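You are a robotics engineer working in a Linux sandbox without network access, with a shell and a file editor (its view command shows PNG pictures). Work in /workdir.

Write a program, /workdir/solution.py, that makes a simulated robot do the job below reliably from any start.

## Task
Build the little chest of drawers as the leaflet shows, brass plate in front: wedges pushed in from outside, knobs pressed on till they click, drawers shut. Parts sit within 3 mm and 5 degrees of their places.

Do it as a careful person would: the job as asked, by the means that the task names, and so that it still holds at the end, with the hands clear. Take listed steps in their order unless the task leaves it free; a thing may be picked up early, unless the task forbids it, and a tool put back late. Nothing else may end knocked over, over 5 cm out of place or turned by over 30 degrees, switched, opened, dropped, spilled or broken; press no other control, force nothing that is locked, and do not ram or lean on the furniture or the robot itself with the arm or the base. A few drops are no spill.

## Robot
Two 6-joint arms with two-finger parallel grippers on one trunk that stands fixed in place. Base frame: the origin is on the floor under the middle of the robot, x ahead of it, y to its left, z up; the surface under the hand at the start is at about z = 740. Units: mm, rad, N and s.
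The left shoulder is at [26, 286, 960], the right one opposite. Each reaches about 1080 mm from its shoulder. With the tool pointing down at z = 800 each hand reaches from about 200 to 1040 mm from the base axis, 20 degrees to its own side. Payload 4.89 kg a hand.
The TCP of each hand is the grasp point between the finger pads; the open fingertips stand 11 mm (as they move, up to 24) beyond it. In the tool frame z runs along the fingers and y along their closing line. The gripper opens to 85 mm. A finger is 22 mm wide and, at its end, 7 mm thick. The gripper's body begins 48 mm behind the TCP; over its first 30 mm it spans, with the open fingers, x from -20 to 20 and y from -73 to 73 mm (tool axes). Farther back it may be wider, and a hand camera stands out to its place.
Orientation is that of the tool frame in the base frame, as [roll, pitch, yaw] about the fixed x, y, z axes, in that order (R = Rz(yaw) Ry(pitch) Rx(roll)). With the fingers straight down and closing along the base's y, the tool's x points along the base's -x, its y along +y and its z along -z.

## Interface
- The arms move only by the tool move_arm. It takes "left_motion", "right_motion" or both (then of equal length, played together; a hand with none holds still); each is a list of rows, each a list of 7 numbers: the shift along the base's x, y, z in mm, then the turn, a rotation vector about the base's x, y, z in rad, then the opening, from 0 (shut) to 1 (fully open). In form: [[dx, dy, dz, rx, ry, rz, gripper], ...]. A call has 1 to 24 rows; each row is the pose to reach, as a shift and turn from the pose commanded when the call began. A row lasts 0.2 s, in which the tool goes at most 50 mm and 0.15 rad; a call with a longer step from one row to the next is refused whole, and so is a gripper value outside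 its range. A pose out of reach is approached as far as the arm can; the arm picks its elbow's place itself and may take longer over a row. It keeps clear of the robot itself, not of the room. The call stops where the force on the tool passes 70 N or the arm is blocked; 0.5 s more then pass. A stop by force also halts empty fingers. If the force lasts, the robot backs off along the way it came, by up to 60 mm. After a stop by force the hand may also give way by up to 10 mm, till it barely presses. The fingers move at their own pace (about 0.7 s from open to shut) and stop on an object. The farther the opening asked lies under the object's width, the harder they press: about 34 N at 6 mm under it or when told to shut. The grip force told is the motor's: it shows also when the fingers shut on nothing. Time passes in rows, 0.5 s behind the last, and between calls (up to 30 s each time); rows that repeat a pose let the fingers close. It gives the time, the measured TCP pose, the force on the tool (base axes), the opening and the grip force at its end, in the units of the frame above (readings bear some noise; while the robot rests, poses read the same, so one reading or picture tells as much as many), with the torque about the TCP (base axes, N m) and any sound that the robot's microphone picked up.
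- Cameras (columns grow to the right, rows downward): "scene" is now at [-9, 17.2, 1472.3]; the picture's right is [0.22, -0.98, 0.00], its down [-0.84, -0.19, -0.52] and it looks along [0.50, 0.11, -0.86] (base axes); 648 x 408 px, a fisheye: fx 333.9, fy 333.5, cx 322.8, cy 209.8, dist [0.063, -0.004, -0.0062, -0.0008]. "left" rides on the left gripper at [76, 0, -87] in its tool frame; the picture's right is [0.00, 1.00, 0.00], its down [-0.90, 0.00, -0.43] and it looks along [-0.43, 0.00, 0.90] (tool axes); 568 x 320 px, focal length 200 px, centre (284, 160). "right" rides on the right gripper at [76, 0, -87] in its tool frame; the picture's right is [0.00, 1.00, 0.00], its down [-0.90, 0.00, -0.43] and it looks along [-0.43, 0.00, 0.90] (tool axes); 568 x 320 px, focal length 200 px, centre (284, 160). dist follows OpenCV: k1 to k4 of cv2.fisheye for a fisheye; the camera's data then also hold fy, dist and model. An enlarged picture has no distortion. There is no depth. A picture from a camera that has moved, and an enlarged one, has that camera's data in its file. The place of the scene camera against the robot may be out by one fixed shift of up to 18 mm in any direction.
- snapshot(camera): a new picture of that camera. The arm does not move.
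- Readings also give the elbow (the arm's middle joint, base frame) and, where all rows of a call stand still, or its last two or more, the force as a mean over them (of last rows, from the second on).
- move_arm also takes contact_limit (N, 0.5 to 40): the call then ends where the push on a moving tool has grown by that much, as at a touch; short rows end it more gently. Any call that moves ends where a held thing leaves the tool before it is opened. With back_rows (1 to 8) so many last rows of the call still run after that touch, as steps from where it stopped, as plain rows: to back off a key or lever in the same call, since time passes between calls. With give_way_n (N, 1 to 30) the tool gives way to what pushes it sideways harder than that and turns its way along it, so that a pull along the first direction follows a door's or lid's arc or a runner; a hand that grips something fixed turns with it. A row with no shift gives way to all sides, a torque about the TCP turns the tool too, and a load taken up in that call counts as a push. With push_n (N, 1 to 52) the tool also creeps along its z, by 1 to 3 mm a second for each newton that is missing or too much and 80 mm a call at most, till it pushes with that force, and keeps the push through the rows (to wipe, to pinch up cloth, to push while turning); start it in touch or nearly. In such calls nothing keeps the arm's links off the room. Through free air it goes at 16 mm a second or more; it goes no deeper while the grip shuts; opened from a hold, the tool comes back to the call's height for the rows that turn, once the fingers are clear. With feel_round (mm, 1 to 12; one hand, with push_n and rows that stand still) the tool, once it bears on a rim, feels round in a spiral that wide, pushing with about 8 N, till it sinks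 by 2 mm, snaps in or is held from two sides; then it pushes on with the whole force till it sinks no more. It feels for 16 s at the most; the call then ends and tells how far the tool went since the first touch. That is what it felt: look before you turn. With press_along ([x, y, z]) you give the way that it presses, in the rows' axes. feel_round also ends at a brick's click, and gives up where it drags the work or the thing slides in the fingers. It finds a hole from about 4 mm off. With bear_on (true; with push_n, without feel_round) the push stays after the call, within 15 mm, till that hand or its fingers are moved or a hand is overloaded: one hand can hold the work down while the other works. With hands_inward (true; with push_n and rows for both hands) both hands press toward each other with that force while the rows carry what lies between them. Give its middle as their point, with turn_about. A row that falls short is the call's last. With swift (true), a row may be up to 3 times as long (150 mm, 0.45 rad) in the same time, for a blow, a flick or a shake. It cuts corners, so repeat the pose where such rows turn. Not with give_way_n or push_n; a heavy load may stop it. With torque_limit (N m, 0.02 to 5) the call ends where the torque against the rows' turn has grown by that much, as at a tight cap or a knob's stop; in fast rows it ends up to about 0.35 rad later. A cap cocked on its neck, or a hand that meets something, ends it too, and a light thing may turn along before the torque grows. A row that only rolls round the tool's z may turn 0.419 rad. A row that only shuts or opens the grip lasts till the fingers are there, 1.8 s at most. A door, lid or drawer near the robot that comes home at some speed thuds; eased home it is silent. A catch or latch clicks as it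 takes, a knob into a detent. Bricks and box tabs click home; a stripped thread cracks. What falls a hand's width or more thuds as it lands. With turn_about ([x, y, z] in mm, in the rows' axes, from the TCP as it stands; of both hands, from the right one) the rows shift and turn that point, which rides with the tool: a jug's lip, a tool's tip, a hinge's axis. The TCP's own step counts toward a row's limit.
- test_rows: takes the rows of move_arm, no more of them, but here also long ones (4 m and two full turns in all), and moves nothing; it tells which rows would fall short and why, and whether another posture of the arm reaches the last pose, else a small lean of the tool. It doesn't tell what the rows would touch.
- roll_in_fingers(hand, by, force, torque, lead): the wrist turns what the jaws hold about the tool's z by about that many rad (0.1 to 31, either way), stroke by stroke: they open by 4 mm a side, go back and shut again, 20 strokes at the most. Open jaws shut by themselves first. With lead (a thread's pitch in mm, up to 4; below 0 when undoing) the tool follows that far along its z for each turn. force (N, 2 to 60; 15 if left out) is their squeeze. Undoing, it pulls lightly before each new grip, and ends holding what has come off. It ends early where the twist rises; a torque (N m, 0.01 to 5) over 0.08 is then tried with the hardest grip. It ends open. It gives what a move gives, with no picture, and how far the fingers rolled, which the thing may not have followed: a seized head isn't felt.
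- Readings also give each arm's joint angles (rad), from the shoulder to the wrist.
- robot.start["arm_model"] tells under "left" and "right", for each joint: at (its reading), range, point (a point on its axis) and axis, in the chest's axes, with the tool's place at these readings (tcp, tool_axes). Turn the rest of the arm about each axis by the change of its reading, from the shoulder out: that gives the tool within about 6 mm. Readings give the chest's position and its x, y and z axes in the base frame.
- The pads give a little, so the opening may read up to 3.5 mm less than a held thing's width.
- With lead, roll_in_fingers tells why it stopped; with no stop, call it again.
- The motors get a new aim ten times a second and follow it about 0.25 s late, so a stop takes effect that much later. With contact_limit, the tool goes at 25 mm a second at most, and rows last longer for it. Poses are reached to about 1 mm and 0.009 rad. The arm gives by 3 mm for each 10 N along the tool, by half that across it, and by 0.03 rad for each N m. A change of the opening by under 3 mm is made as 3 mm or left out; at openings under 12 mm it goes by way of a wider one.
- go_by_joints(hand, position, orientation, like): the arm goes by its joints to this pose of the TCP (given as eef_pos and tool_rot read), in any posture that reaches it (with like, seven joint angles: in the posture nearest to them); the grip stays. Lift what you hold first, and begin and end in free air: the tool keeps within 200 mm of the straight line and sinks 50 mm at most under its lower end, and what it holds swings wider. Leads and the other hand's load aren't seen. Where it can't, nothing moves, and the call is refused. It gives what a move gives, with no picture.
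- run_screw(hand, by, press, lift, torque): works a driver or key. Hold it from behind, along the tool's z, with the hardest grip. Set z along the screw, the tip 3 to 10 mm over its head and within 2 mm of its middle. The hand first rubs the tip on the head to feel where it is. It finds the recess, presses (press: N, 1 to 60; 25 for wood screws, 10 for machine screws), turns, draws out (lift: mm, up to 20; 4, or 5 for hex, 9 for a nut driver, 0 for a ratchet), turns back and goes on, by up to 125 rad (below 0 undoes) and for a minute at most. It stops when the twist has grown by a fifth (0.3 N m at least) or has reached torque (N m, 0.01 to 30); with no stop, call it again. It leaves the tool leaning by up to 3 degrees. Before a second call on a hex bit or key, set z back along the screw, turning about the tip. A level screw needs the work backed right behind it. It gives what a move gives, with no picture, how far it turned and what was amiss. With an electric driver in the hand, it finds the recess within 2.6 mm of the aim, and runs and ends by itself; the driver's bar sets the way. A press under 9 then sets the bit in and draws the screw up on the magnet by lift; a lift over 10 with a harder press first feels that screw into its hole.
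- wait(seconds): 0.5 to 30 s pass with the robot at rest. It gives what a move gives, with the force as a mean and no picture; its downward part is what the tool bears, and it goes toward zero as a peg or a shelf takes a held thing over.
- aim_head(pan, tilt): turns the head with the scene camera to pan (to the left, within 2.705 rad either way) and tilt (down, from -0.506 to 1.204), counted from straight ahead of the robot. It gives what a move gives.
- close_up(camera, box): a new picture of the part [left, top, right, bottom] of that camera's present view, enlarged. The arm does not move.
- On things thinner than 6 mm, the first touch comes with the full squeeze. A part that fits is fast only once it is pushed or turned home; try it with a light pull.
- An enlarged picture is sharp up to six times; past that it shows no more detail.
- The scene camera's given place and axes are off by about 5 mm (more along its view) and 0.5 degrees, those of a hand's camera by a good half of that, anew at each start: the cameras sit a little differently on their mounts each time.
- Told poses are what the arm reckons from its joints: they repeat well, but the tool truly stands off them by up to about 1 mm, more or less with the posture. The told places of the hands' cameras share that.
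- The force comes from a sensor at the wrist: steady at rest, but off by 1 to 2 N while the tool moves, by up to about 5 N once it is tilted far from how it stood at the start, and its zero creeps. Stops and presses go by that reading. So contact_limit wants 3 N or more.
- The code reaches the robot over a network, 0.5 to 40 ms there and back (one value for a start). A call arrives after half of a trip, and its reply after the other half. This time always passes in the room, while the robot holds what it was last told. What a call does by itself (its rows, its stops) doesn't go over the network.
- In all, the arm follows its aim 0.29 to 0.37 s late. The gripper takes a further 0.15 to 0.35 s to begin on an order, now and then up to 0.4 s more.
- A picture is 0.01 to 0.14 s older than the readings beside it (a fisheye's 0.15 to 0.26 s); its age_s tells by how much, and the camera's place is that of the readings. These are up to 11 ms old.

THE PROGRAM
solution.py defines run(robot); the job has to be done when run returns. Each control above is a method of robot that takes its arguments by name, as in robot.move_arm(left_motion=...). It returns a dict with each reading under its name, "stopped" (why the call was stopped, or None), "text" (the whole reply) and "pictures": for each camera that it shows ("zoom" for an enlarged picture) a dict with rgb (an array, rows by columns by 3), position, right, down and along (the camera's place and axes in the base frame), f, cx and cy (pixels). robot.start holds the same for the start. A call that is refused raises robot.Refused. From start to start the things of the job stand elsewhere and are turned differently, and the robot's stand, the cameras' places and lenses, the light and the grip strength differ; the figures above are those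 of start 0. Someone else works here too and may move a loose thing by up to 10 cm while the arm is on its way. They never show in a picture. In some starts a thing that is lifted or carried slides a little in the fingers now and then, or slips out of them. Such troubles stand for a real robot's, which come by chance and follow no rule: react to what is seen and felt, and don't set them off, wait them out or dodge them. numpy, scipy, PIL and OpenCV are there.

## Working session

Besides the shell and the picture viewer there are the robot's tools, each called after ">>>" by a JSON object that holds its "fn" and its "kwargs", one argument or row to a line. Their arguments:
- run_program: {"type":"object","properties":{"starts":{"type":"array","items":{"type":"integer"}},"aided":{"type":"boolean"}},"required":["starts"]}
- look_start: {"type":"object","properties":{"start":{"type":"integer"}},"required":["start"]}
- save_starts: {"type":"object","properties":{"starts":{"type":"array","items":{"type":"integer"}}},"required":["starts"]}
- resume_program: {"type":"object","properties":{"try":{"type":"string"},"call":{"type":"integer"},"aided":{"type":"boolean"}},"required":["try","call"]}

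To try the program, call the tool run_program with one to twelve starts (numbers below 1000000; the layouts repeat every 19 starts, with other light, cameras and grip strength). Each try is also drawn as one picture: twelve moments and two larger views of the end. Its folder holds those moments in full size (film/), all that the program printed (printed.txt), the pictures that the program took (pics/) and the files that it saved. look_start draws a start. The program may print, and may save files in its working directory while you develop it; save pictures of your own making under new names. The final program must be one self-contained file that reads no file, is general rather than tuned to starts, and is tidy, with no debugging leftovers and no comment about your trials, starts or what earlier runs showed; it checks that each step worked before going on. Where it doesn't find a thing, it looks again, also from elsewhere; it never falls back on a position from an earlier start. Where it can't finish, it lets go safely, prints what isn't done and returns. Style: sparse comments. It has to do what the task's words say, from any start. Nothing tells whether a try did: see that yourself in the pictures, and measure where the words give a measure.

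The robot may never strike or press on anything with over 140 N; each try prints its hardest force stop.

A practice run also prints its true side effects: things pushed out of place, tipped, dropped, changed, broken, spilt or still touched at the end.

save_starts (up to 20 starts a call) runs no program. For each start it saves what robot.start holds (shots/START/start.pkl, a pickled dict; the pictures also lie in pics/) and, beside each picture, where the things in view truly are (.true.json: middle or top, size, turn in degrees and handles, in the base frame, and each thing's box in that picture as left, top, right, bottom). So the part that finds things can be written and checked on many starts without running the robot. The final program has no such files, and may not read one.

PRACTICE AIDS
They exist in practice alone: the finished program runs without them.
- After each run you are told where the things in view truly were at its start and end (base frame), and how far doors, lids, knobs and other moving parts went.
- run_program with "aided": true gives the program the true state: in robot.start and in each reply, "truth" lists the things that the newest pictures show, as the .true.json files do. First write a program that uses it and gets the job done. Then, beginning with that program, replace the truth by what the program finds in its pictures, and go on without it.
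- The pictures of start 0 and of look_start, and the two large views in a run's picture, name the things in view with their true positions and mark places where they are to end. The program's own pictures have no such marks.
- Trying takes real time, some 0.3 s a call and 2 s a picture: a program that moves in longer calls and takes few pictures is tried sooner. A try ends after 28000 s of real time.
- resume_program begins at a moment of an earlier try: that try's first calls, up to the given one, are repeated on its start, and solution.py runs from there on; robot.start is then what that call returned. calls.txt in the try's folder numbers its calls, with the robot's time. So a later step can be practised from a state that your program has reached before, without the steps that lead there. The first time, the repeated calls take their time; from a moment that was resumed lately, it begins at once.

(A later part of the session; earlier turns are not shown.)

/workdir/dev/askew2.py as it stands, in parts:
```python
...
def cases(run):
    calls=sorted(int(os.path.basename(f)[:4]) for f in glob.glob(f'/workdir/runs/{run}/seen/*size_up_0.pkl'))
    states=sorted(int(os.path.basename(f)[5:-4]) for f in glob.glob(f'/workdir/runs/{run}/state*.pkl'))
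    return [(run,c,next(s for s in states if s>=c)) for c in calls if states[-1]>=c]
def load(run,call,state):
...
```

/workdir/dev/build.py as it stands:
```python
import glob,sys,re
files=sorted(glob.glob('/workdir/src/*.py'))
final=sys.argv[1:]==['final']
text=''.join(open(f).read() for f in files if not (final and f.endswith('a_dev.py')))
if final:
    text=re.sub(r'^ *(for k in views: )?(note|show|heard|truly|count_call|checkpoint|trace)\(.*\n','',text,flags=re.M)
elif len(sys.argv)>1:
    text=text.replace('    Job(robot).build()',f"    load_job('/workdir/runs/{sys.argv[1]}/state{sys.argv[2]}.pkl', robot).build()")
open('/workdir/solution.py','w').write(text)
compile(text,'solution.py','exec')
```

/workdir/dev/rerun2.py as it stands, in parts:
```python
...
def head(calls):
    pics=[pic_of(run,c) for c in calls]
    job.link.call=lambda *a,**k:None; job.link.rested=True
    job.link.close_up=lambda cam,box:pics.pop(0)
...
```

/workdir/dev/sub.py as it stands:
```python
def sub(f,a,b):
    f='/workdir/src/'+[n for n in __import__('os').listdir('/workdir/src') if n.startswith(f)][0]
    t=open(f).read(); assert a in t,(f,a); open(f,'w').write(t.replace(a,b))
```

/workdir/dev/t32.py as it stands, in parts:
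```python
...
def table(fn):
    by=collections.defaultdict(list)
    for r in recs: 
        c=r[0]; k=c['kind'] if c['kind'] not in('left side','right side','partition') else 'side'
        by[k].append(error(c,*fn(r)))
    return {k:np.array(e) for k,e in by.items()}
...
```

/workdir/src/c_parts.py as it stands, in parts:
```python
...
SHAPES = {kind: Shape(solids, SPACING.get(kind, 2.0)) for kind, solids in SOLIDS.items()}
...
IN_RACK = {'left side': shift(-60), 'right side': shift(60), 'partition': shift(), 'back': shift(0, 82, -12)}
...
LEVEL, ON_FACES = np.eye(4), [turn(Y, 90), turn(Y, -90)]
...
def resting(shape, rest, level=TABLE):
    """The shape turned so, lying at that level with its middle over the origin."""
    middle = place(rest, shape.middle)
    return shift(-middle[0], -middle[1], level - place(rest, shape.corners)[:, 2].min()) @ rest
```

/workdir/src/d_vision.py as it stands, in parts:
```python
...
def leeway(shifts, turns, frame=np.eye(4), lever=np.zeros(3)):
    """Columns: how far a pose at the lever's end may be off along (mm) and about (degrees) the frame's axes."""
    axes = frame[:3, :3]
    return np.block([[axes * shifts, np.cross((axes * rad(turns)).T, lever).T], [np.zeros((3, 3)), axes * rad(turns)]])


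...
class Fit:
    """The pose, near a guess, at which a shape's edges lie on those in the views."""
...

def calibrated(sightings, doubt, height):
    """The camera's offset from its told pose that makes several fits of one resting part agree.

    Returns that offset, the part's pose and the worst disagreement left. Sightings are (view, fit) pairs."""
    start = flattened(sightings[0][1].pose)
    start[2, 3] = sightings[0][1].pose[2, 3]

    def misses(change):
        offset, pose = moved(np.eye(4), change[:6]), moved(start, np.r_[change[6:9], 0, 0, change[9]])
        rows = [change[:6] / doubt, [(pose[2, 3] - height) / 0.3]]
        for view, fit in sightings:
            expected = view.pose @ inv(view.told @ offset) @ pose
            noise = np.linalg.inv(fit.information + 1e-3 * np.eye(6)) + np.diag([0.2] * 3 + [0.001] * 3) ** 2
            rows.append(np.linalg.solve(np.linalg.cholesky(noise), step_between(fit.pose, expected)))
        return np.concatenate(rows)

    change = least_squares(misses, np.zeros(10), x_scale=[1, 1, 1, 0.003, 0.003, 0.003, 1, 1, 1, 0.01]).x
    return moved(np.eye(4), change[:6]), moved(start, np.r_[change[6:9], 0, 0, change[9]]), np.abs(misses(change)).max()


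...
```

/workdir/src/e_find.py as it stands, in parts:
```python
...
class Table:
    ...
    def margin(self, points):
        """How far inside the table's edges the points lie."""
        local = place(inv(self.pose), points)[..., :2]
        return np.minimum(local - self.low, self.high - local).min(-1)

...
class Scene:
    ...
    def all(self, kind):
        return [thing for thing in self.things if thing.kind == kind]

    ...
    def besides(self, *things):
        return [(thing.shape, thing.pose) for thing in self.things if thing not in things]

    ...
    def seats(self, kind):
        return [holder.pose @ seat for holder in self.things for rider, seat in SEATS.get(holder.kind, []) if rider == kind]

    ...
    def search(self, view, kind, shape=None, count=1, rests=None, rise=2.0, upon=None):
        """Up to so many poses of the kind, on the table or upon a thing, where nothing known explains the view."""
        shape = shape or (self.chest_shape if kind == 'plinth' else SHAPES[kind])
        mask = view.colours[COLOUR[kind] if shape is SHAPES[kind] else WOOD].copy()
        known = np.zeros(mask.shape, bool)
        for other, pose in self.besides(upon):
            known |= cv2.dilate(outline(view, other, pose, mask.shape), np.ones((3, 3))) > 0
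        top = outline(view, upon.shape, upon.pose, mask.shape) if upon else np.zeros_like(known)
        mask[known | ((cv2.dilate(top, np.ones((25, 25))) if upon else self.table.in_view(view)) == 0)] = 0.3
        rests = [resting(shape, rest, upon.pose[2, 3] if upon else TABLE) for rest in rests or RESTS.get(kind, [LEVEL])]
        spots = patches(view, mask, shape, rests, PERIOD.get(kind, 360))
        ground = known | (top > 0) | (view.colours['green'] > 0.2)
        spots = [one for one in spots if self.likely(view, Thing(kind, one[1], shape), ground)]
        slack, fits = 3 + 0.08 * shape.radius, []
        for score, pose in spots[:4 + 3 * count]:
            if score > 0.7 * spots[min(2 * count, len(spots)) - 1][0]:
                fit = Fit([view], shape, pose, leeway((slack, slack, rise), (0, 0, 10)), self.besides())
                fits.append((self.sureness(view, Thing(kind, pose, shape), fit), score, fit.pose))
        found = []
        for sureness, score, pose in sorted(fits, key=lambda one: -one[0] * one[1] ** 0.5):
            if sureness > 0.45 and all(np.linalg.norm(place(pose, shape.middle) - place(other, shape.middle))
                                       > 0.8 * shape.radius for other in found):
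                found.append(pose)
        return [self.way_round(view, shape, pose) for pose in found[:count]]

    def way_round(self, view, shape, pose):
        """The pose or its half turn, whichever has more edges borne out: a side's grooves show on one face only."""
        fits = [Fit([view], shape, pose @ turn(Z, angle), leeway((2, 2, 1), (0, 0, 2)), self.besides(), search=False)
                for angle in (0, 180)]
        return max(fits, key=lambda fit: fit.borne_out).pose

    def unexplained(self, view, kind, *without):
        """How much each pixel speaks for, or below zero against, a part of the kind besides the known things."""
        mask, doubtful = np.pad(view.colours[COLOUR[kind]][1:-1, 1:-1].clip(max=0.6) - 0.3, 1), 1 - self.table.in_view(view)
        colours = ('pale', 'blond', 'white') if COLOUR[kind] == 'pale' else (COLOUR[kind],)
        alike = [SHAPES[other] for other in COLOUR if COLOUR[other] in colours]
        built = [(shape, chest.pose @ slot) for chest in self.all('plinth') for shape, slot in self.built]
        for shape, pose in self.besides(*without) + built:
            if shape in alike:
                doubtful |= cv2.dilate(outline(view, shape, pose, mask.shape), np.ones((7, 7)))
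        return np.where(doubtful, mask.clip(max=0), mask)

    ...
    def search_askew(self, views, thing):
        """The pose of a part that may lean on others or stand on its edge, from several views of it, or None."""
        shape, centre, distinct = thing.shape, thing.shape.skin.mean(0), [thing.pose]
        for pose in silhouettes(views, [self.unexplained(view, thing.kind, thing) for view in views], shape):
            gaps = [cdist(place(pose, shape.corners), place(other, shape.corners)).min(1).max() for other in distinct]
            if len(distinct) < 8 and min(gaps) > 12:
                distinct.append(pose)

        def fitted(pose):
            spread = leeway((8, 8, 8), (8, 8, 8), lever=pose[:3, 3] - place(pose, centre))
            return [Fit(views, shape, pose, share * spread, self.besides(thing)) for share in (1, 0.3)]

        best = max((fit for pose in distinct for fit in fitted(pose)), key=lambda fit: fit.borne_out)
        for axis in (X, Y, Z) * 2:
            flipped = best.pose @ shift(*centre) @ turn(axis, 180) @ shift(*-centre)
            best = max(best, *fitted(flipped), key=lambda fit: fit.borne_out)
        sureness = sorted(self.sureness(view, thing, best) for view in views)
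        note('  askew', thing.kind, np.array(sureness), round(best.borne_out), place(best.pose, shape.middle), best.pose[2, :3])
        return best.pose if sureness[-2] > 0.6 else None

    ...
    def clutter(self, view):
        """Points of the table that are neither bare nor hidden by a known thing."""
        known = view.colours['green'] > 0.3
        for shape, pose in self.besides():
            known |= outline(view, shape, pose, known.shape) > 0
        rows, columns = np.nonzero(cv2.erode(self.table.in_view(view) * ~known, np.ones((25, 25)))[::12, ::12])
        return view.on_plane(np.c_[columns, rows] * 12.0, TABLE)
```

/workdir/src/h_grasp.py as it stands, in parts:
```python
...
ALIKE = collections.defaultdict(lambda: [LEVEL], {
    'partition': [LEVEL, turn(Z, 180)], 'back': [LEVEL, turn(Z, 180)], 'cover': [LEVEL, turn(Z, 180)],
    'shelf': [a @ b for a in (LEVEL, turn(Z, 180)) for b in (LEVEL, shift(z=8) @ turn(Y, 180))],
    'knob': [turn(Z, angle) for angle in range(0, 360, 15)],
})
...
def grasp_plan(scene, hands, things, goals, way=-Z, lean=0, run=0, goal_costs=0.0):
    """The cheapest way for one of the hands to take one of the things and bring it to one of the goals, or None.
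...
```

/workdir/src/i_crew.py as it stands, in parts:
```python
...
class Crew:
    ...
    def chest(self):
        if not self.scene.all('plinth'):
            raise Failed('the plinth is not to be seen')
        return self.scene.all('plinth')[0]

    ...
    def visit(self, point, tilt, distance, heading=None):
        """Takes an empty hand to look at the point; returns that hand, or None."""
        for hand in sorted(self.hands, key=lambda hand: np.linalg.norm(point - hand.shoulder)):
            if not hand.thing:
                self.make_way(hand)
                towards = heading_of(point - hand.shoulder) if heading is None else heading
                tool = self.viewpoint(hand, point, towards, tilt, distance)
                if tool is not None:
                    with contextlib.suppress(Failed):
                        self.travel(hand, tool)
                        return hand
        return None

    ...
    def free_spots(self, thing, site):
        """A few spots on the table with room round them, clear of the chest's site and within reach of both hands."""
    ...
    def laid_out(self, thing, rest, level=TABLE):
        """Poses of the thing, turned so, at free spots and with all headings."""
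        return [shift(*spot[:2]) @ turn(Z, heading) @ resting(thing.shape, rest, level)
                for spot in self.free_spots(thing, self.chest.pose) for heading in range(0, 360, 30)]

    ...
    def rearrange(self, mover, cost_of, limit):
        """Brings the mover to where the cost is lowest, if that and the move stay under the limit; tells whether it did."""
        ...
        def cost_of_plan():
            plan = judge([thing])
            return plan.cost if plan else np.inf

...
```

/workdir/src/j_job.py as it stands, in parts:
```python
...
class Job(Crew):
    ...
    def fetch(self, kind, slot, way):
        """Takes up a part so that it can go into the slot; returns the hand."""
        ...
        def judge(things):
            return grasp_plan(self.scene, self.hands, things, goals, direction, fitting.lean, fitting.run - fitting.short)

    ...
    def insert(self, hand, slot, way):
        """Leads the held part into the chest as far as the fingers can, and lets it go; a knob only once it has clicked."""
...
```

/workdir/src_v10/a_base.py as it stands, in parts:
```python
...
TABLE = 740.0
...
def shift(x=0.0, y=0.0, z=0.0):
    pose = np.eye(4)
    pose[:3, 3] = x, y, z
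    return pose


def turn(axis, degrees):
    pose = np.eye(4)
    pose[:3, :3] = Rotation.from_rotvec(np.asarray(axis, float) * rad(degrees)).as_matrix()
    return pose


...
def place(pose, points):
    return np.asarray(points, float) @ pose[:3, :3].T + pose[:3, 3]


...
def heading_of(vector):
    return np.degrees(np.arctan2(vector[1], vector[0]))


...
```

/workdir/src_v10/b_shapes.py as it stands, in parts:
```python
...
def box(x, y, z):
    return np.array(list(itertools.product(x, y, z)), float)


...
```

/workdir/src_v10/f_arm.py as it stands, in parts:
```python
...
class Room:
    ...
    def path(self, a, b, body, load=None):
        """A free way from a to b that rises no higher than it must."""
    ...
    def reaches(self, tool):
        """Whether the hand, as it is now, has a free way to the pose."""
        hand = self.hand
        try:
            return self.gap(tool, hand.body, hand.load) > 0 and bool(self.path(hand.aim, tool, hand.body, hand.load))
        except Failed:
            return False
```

View /tmp/m1.png

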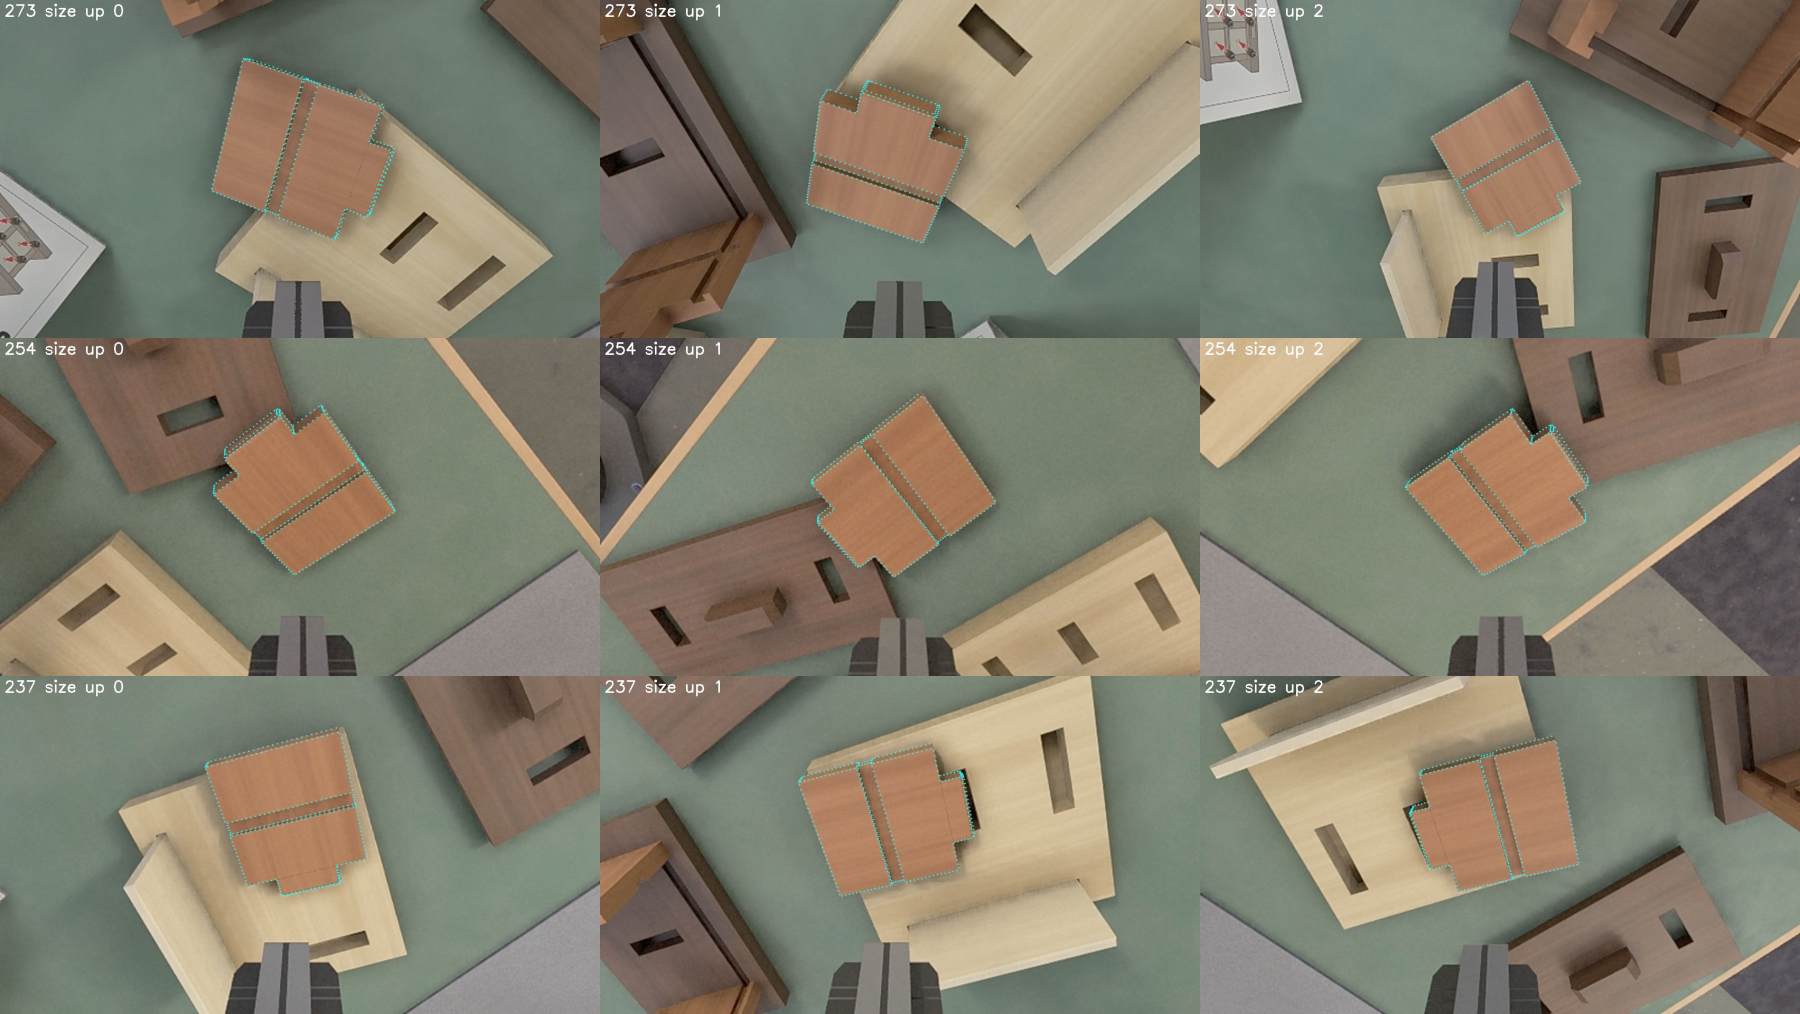

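```bash
cd /workdir && python3 - <<'EOF'
import sys,re
sys.path.insert(0,'dev')
from sub import sub
sub('e_','''        for axis in (X, Y, Z) * 2:
            flipped = best.pose @ shift(*centre) @ turn(axis, 180) @ shift(*-centre)
            best = max(best, *fitted(flipped), key=lambda fit: fit.borne_out)
''','''        for axis in (X, Y, Z):
            flipped = best.pose @ shift(*centre) @ turn(axis, 180) @ shift(*-centre)
            best = max(best, *fitted(flipped), key=lambda fit: fit.borne_out)
        best = way_round(views, shape, best.pose, self.besides(thing))
''')
t=open('src/e_find.py').read()
a=t.index('    def way_round(self'); b=t.index('    def unexplained')
t=t[:a]+t[b:]
open('src/e_find.py','w').write(t)
sub('e_','''self.way_round(view, shape, pose) for''','''way_round([view], shape, pose, self.besides()).pose for''')
sub('d_','''def calibrated(''','''def way_round(views, shape, pose, others):
    """The better fit of the pose and its half turn: a side's grooves show on one face only."""
    fits = [Fit(views, shape, pose @ turn(Z, angle), leeway((2, 2, 1), (0, 0, 2)), others, search=False)
            for angle in (0, 180)]
    return max(fits, key=lambda fit: fit.borne_out)


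def calibrated(''')
sub('i_','''            with contextlib.suppress(Failed):
                return [self.laid_out(thing, rest) for rest in rests]
            return []
''','''            lists = [self.scene.seats(thing.kind)] if thing.kind in IN_RACK and self.scene.all('rack') else []
            with contextlib.suppress(Failed):
                lists += [self.laid_out(thing, rest) for rest in rests]
            return lists
''')
EOF
cat > /tmp/t7.py <<'EOF'
exec(open('/workdir/dev/askew2.py').read())
class Moved(Exception): pass
for s,call in [tuple(map(int,a.split(':'))) for a in sys.argv[1:]]:
    c=[c for c in cases(f'036_start{s}') if c[1]==call][0]
    job,thing,views,pose=load(*c)
    t=time.time()
    p=job.scene.search_askew(views,thing)
    print('  search time',time.time()-t)
    thing.pose=pose if p is None else p
    job.scene.things.append(thing)
    def take(plan): raise Moved(f'take {plan.thing.kind} {plan.hand.name} width {plan.hold.width} cost {plan.cost:.1f}')
    def bring(plan,pose): raise Moved(f'bring {plan.thing.kind} {plan.hand.name} width {plan.hold.width} cost {plan.cost:.1f} to {pose[:3,3]} up {pose[2,:3]}')
    job.take,job.bring=take,bring
    t=time.time()
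    try: job.fetch(*job.steps[0])
    except (Moved,Failed) as e: print(s,call,e,round(time.time()-t),flush=True)
EOF
(python3 /tmp/t7.py 12:110 6:273 12:254 > /tmp/a.txt & python3 /tmp/t7.py 9:237 3:137 6:190 1:126 > /tmp/b.txt; wait); cat /tmp/a.txt /tmp/b.txt
```

```text
  askew left side [0.38 0.38 0.38] -30 [938.73 146.39 824.57] [0.14 0.   0.99]
  search time 11.21013069152832
12 110 take left side left width 12 cost 1.5 0
  askew partition [0.72 0.72 0.72] 274 [838.23  17.68 766.49] [ 0.94 -0.13 -0.31]
  search time 7.54044771194458
  rearrange partition inf 0.9798524985538245 None
  rearrange partition inf inf None
6 273 there is no way to take the partition 4
  askew partition [0.73 0.73 0.73] 319 [785.51 211.45 754.45] [-0.99  0.   -0.15]
  search time 9.340473890304565
  rearrange partition inf 1.1996392710189843 None
  rearrange partition inf inf None
12 254 there is no way to take the partition 7
  askew partition [0.76 0.76 0.76] 307 [854.98 311.3  768.31] [1. 0. 0.]
  search time 10.588285207748413
  rearrange partition inf 0.5827766511045396 None
  rearrange partition inf inf None
  rearrange partition inf 9.271926036368685 13.937317552988707
9 237 bring partition left width 80 cost 13.9 to [737.25  49.88 746.  ] up [-1.  0.  0.] 10
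  askew left side [0.74 0.74 0.74] 333 [856.23 288.3  808.45] [-0. -1. -0.]
  search time 9.074652910232544
3 137 there is no way to take the left side 0
  askew right side [0.71 0.71 0.71] 477 [811.11 -34.64 763.24] [-0.95 -0.26 -0.17]
  search time 9.436991930007935
  rearrange right side inf 0.874992995303134 None
  rearrange right side inf 10.091065922098393 15.090453440585375
6 190 bring right side right width 36 cost 15.1 to [ 805.5  -100.83  746.  ] up [-1.  0.  0.] 2
  askew left side [0.83 0.83 0.83] 412 [776.7  269.45 764.07] [-0.95  0.28  0.1 ]
  search time 8.623358488082886
  rearrange left side 9.226070584687395 0.805125221544626 None
  rearrange left side 9.226070584687395 9.728529827281887 15.598943375573075
1 126 take left side left width 36 cost 10.2 3
```

```bash
cd /workdir && cat > /tmp/t8.py <<'EOF'
exec(open('/workdir/dev/askew2.py').read())
s,call=map(int,sys.argv[1].split(':'))
c=[c for c in cases(f'036_start{s}') if c[1]==call][0]
job,thing,views,pose=load(*c)
thing.pose=pose; scene=job.scene; scene.things.append(thing)
kind,slot,way=job.steps[0]
goals=[job.chest.pose@slot@a for a in ALIKE[kind]]
print('free',job.free_spots(thing,job.chest.pose),'chest',job.chest.pose[:3,3],heading_of(job.chest.pose[:3,0]))
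spots = box(np.arange(330, 950, 15), np.arange(-400, 500, 15), (TABLE,))
spots = spots[scene.table.margin(spots) > thing.shape.radius + 10]
points = np.vstack([place(p, sh.cloud[::8]) for sh, p in scene.besides(thing)] + [scene.clutter(job.head.view)])
room = cdist(spots[:, :2], points[:, :2]).min(1) - thing.shape.radius
chosen=[]
for i in np.argsort(-room):
    if room[i]>5 and all(np.linalg.norm(spots[i]-o)>60 for o in chosen): chosen.append(spots[i]); 
for sp in chosen[:8]:
    row=[];row2=[]
    for h in range(0,360,30):
        thing.pose=shift(*sp[:2])@turn(Z,h)@resting(thing.shape,ON_FACES[0])
        a=grasp_plan(scene,job.hands,[thing],goals,-Z,0,13)
        b=grasp_plan(scene,job.hands,[thing],scene.seats(kind))
        row.append(f'{a.cost:4.1f}' if a else '   -'); row2.append(f'{b.cost:4.1f}' if b else '   -')
    print(sp,*row,'|',*row2,flush=True)
EOF
(python3 /tmp/t8.py 6:273 > /tmp/a.txt & python3 /tmp/t8.py 12:254 > /tmp/b.txt; wait); cat /tmp/a.txt /tmp/b.txt
```

```text
free [array([ 780., -145.,  740.])] chest [691.81  20.06 758.46] -70.15708186172921
[ 780. -145.  740.]    -    -    -    -    -    -    -    -    -    -    -    - |    -    - 12.8    -    -    - 11.2    -    -    -    -    -
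[ 840. -100.  740.]    -    -    -    -    -    -    -    -    -    -    -    - |    -    -    - 11.0    -    -    - 11.0    -    -    -    -
[945. 245. 740.]    -    -    - 10.3    -    -    -    -    -    -    -    - |    -    -    - 10.9 10.9 10.9    - 12.4 11.1    -    -    -
free [array([ 480., -100.,  740.])] chest [727.99 -39.74 758.13] -137.45765631207541
[855. 275. 740.]    -    -    -  9.0  9.0    -    -    -    -    -    -    - |    -    - 13.0  9.4  9.4 10.3 10.3 11.1 11.2 12.5    -    -
[840. 215. 740.]    -    -    -  8.9  9.3    -    -    -    -    -    -    - |    -    - 11.7  9.3  9.5 10.3 10.8    -    - 12.7    -    -
[ 480. -100.  740.]    -    -    -    -    -    -    -    -    -    -    -    - |    -    -    -    -    -    -    -    -    - 13.2    -    -
[915. 260. 740.]    -    -    -  9.5  9.3    -    -    -    -    -    -    - |    -    -    -  9.8  9.4 10.3 10.3 10.4 12.2    -    -    -
[ 750. -190.  740.]    -    -    -    -    -    -    -    -    -    -    -    - |    -    -    -    -    -    -    - 11.2    -    -    -    -
[ 810. -145.  740.]    -    -    -    -    -    -    -    -    -    -    -    - |    -    -    -    -    -    -    -    -    -    -    -    -
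```

```bash
cd /workdir && python3 - <<'EOF'
import sys,re
sys.path.insert(0,'dev')
from sub import sub
sub('i_','''        """A few spots on the table with room round them, clear of the chest's site and within reach of both hands."""
        spots = box(np.arange(330, 800, 15), np.arange(-400, 400, 15), (TABLE,))
''','''        """A few spots on the table with room round them, clear of the chest's site and within reach of both hands.

        A panel is taken up again at once, so it may also lie in front of the chest or where only one hand reaches."""
        panel = thing.kind in IN_RACK
        spots = box(np.arange(330, 950 if panel else 800, 15), np.arange(-400, 400, 15), (TABLE,))
''')
sub('i_','''        kept_clear = [site] if thing.kind in IN_RACK else [site, site @ shift(y=-110)]
        taken = self.scene.besides(thing) + [(SHAPES['cover'], pose) for pose in kept_clear]
''','''        taken = self.scene.besides(thing) + [(SHAPES['cover'], site @ shift(y=y)) for y in (0, 0 if panel else -110)]
''')
sub('i_','len(chosen) < 2 and','len(chosen) < 2 + panel and')
sub('i_','''        def cost_of_plan():
            plan = judge([thing])
            return plan.cost if plan else np.inf
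''','''        def cost_of_plan(halts=()):
            plan = judge([thing]) or halts and grasp_plan(self.scene, self.hands, [thing], halts)
            return plan.cost if plan else np.inf
''')
sub('i_','''        if self.rearrange(thing, cost_of_plan, limit):
''','''        if self.rearrange(thing, functools.partial(cost_of_plan, self.halts(thing)), limit):
''')
sub('i_','''            lists = [self.scene.seats(thing.kind)] if thing.kind in IN_RACK and self.scene.all('rack') else []
''','''            lists = [self.halts(thing)] if self.halts(thing) else []
''')
sub('i_','''    def other_poses(self, thing):
''','''    def halts(self, thing):
        """A fallen panel may be stood in the rack again on its way, to be taken anew from above."""
        return self.scene.seats(thing.kind) if thing.kind in IN_RACK else []

    def other_poses(self, thing):
''')
EOF
sed -i 's/p=job.scene.search_askew(views,thing)/p=None/' /tmp/t7.py
(python3 /tmp/t7.py 6:273 12:254 18:125 > /tmp/a.txt & python3 /tmp/t7.py 9:237 6:190 1:126 > /tmp/b.txt; wait); cat /tmp/a.txt /tmp/b.txt | grep -v 'search time'
```

```text
  rearrange partition inf 0.9798524985538245 None
  rearrange partition inf 11.026648898880648 16.805742957919026
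6 273 bring partition right width 80 cost 16.8 to [ 814.5 -145.   746. ] up [-1.  0.  0.] 13
  rearrange partition inf 1.1996392710189843 None
  rearrange partition inf 8.89860667840665 13.399537455515125
12 254 bring partition left width 80 cost 13.4 to [840.  165.5 746. ] up [-1.  0.  0.] 14
  rearrange right side 10.189915625001529 0.17443042921117816 11.156543825172285
18 125 take right side left width 36 cost 11.2 1
  rearrange partition inf 0.5827766511045396 None
  rearrange partition inf 9.266341400914166 13.943363137071614
9 237 bring partition left width 80 cost 13.9 to [834.8  103.98 746.11] up [-1. -0.  0.] 11
  rearrange right side inf 0.874992995303134 None
  rearrange right side inf 10.091065922098393 15.079333329310346
6 190 bring right side right width 36 cost 15.1 to [ 805.5  -100.83  746.  ] up [-1.  0.  0.] 2
  rearrange left side 9.105313777205678 0.805125221544626 11.34167268240934
1 126 take left side left width 36 cost 10.1 2
```

```bash
cd /workdir; ls; ls src dev; wc -l src/*; python3 dev/build.py final; python3 dev/lint.py | head; wc -l solution.py
```

```text
data
dev
final_024.py
final_027.py
final_034.py
pics
runs
shots
solution.py
src
src_v1
src_v10
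src_v2
src_v3
src_v4
src_v5
src_v6
src_v7
src_v8
src_v9
start0
dev:
askew.py
askew2.py
build.py
cases.py
fake.py
fake2.py
fake3.py
lg.sh
lib.py
lint.py
mini.py
mkstress.py
mont.py
off_left0.pkl
off_right0.pkl
ortho.py
overview.py
overviews.py
plan.py
replay.py
rerun.py
rerun2.py
stress.py
sub.py
t1.py
t10.py
t11.py
t12.py
t13.py
t14.py
t15.py
t16.py
t17.py
t18.py
t19.py
t2.py
t20.py
t21.py
t22.py
t23.py
t24.py
t25.py
t26.py
t27.py
t28.py
t29.py
t3.py
t30.py
t31.py
t32.py
t33.py
t34.py
t35.py
t36.py
t37.py
t38.py
t39.py
t4.py
t40.py
t41.py
t42.py
t5.py
t6.py
t7.py
t8.py
t9.py
truth.py

src:
a_base.py
a_dev.py
b_shapes.py
c_parts.py
d_vision.py
e_find.py
f_arm.py
g_hand.py
h_grasp.py
i_crew.py
j_job.py
    87 src/a_base.py
   104 src/a_dev.py
   138 src/b_shapes.py
    87 src/c_parts.py
   238 src/d_vision.py
   397 src/e_find.py
   192 src/f_arm.py
   198 src/g_hand.py
   180 src/h_grasp.py
   518 src/i_crew.py
   310 src/j_job.py
  2449 total
undefined ['show']
attrs never read []
long Counter({120: 47})
trailing [] triple blank []
comments:
   # Axes as in the finished chest: x to the right, y to the back, z up, from the middle of the plinth's top.
   SHAPES['knob'].soft |= SHAPES['knob'].points[:, 2] < 16  # its lower ridges show only as outline
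   # Where each part belongs, in the order of the leaflet, and the way along which it goes in.
   # The turns in which a part may lie on the table, the usual one first.
   # Per colour: middle and spread of log(red/green), log(blue/green) against the table's, and the range of brightness.
2305 solution.py
```

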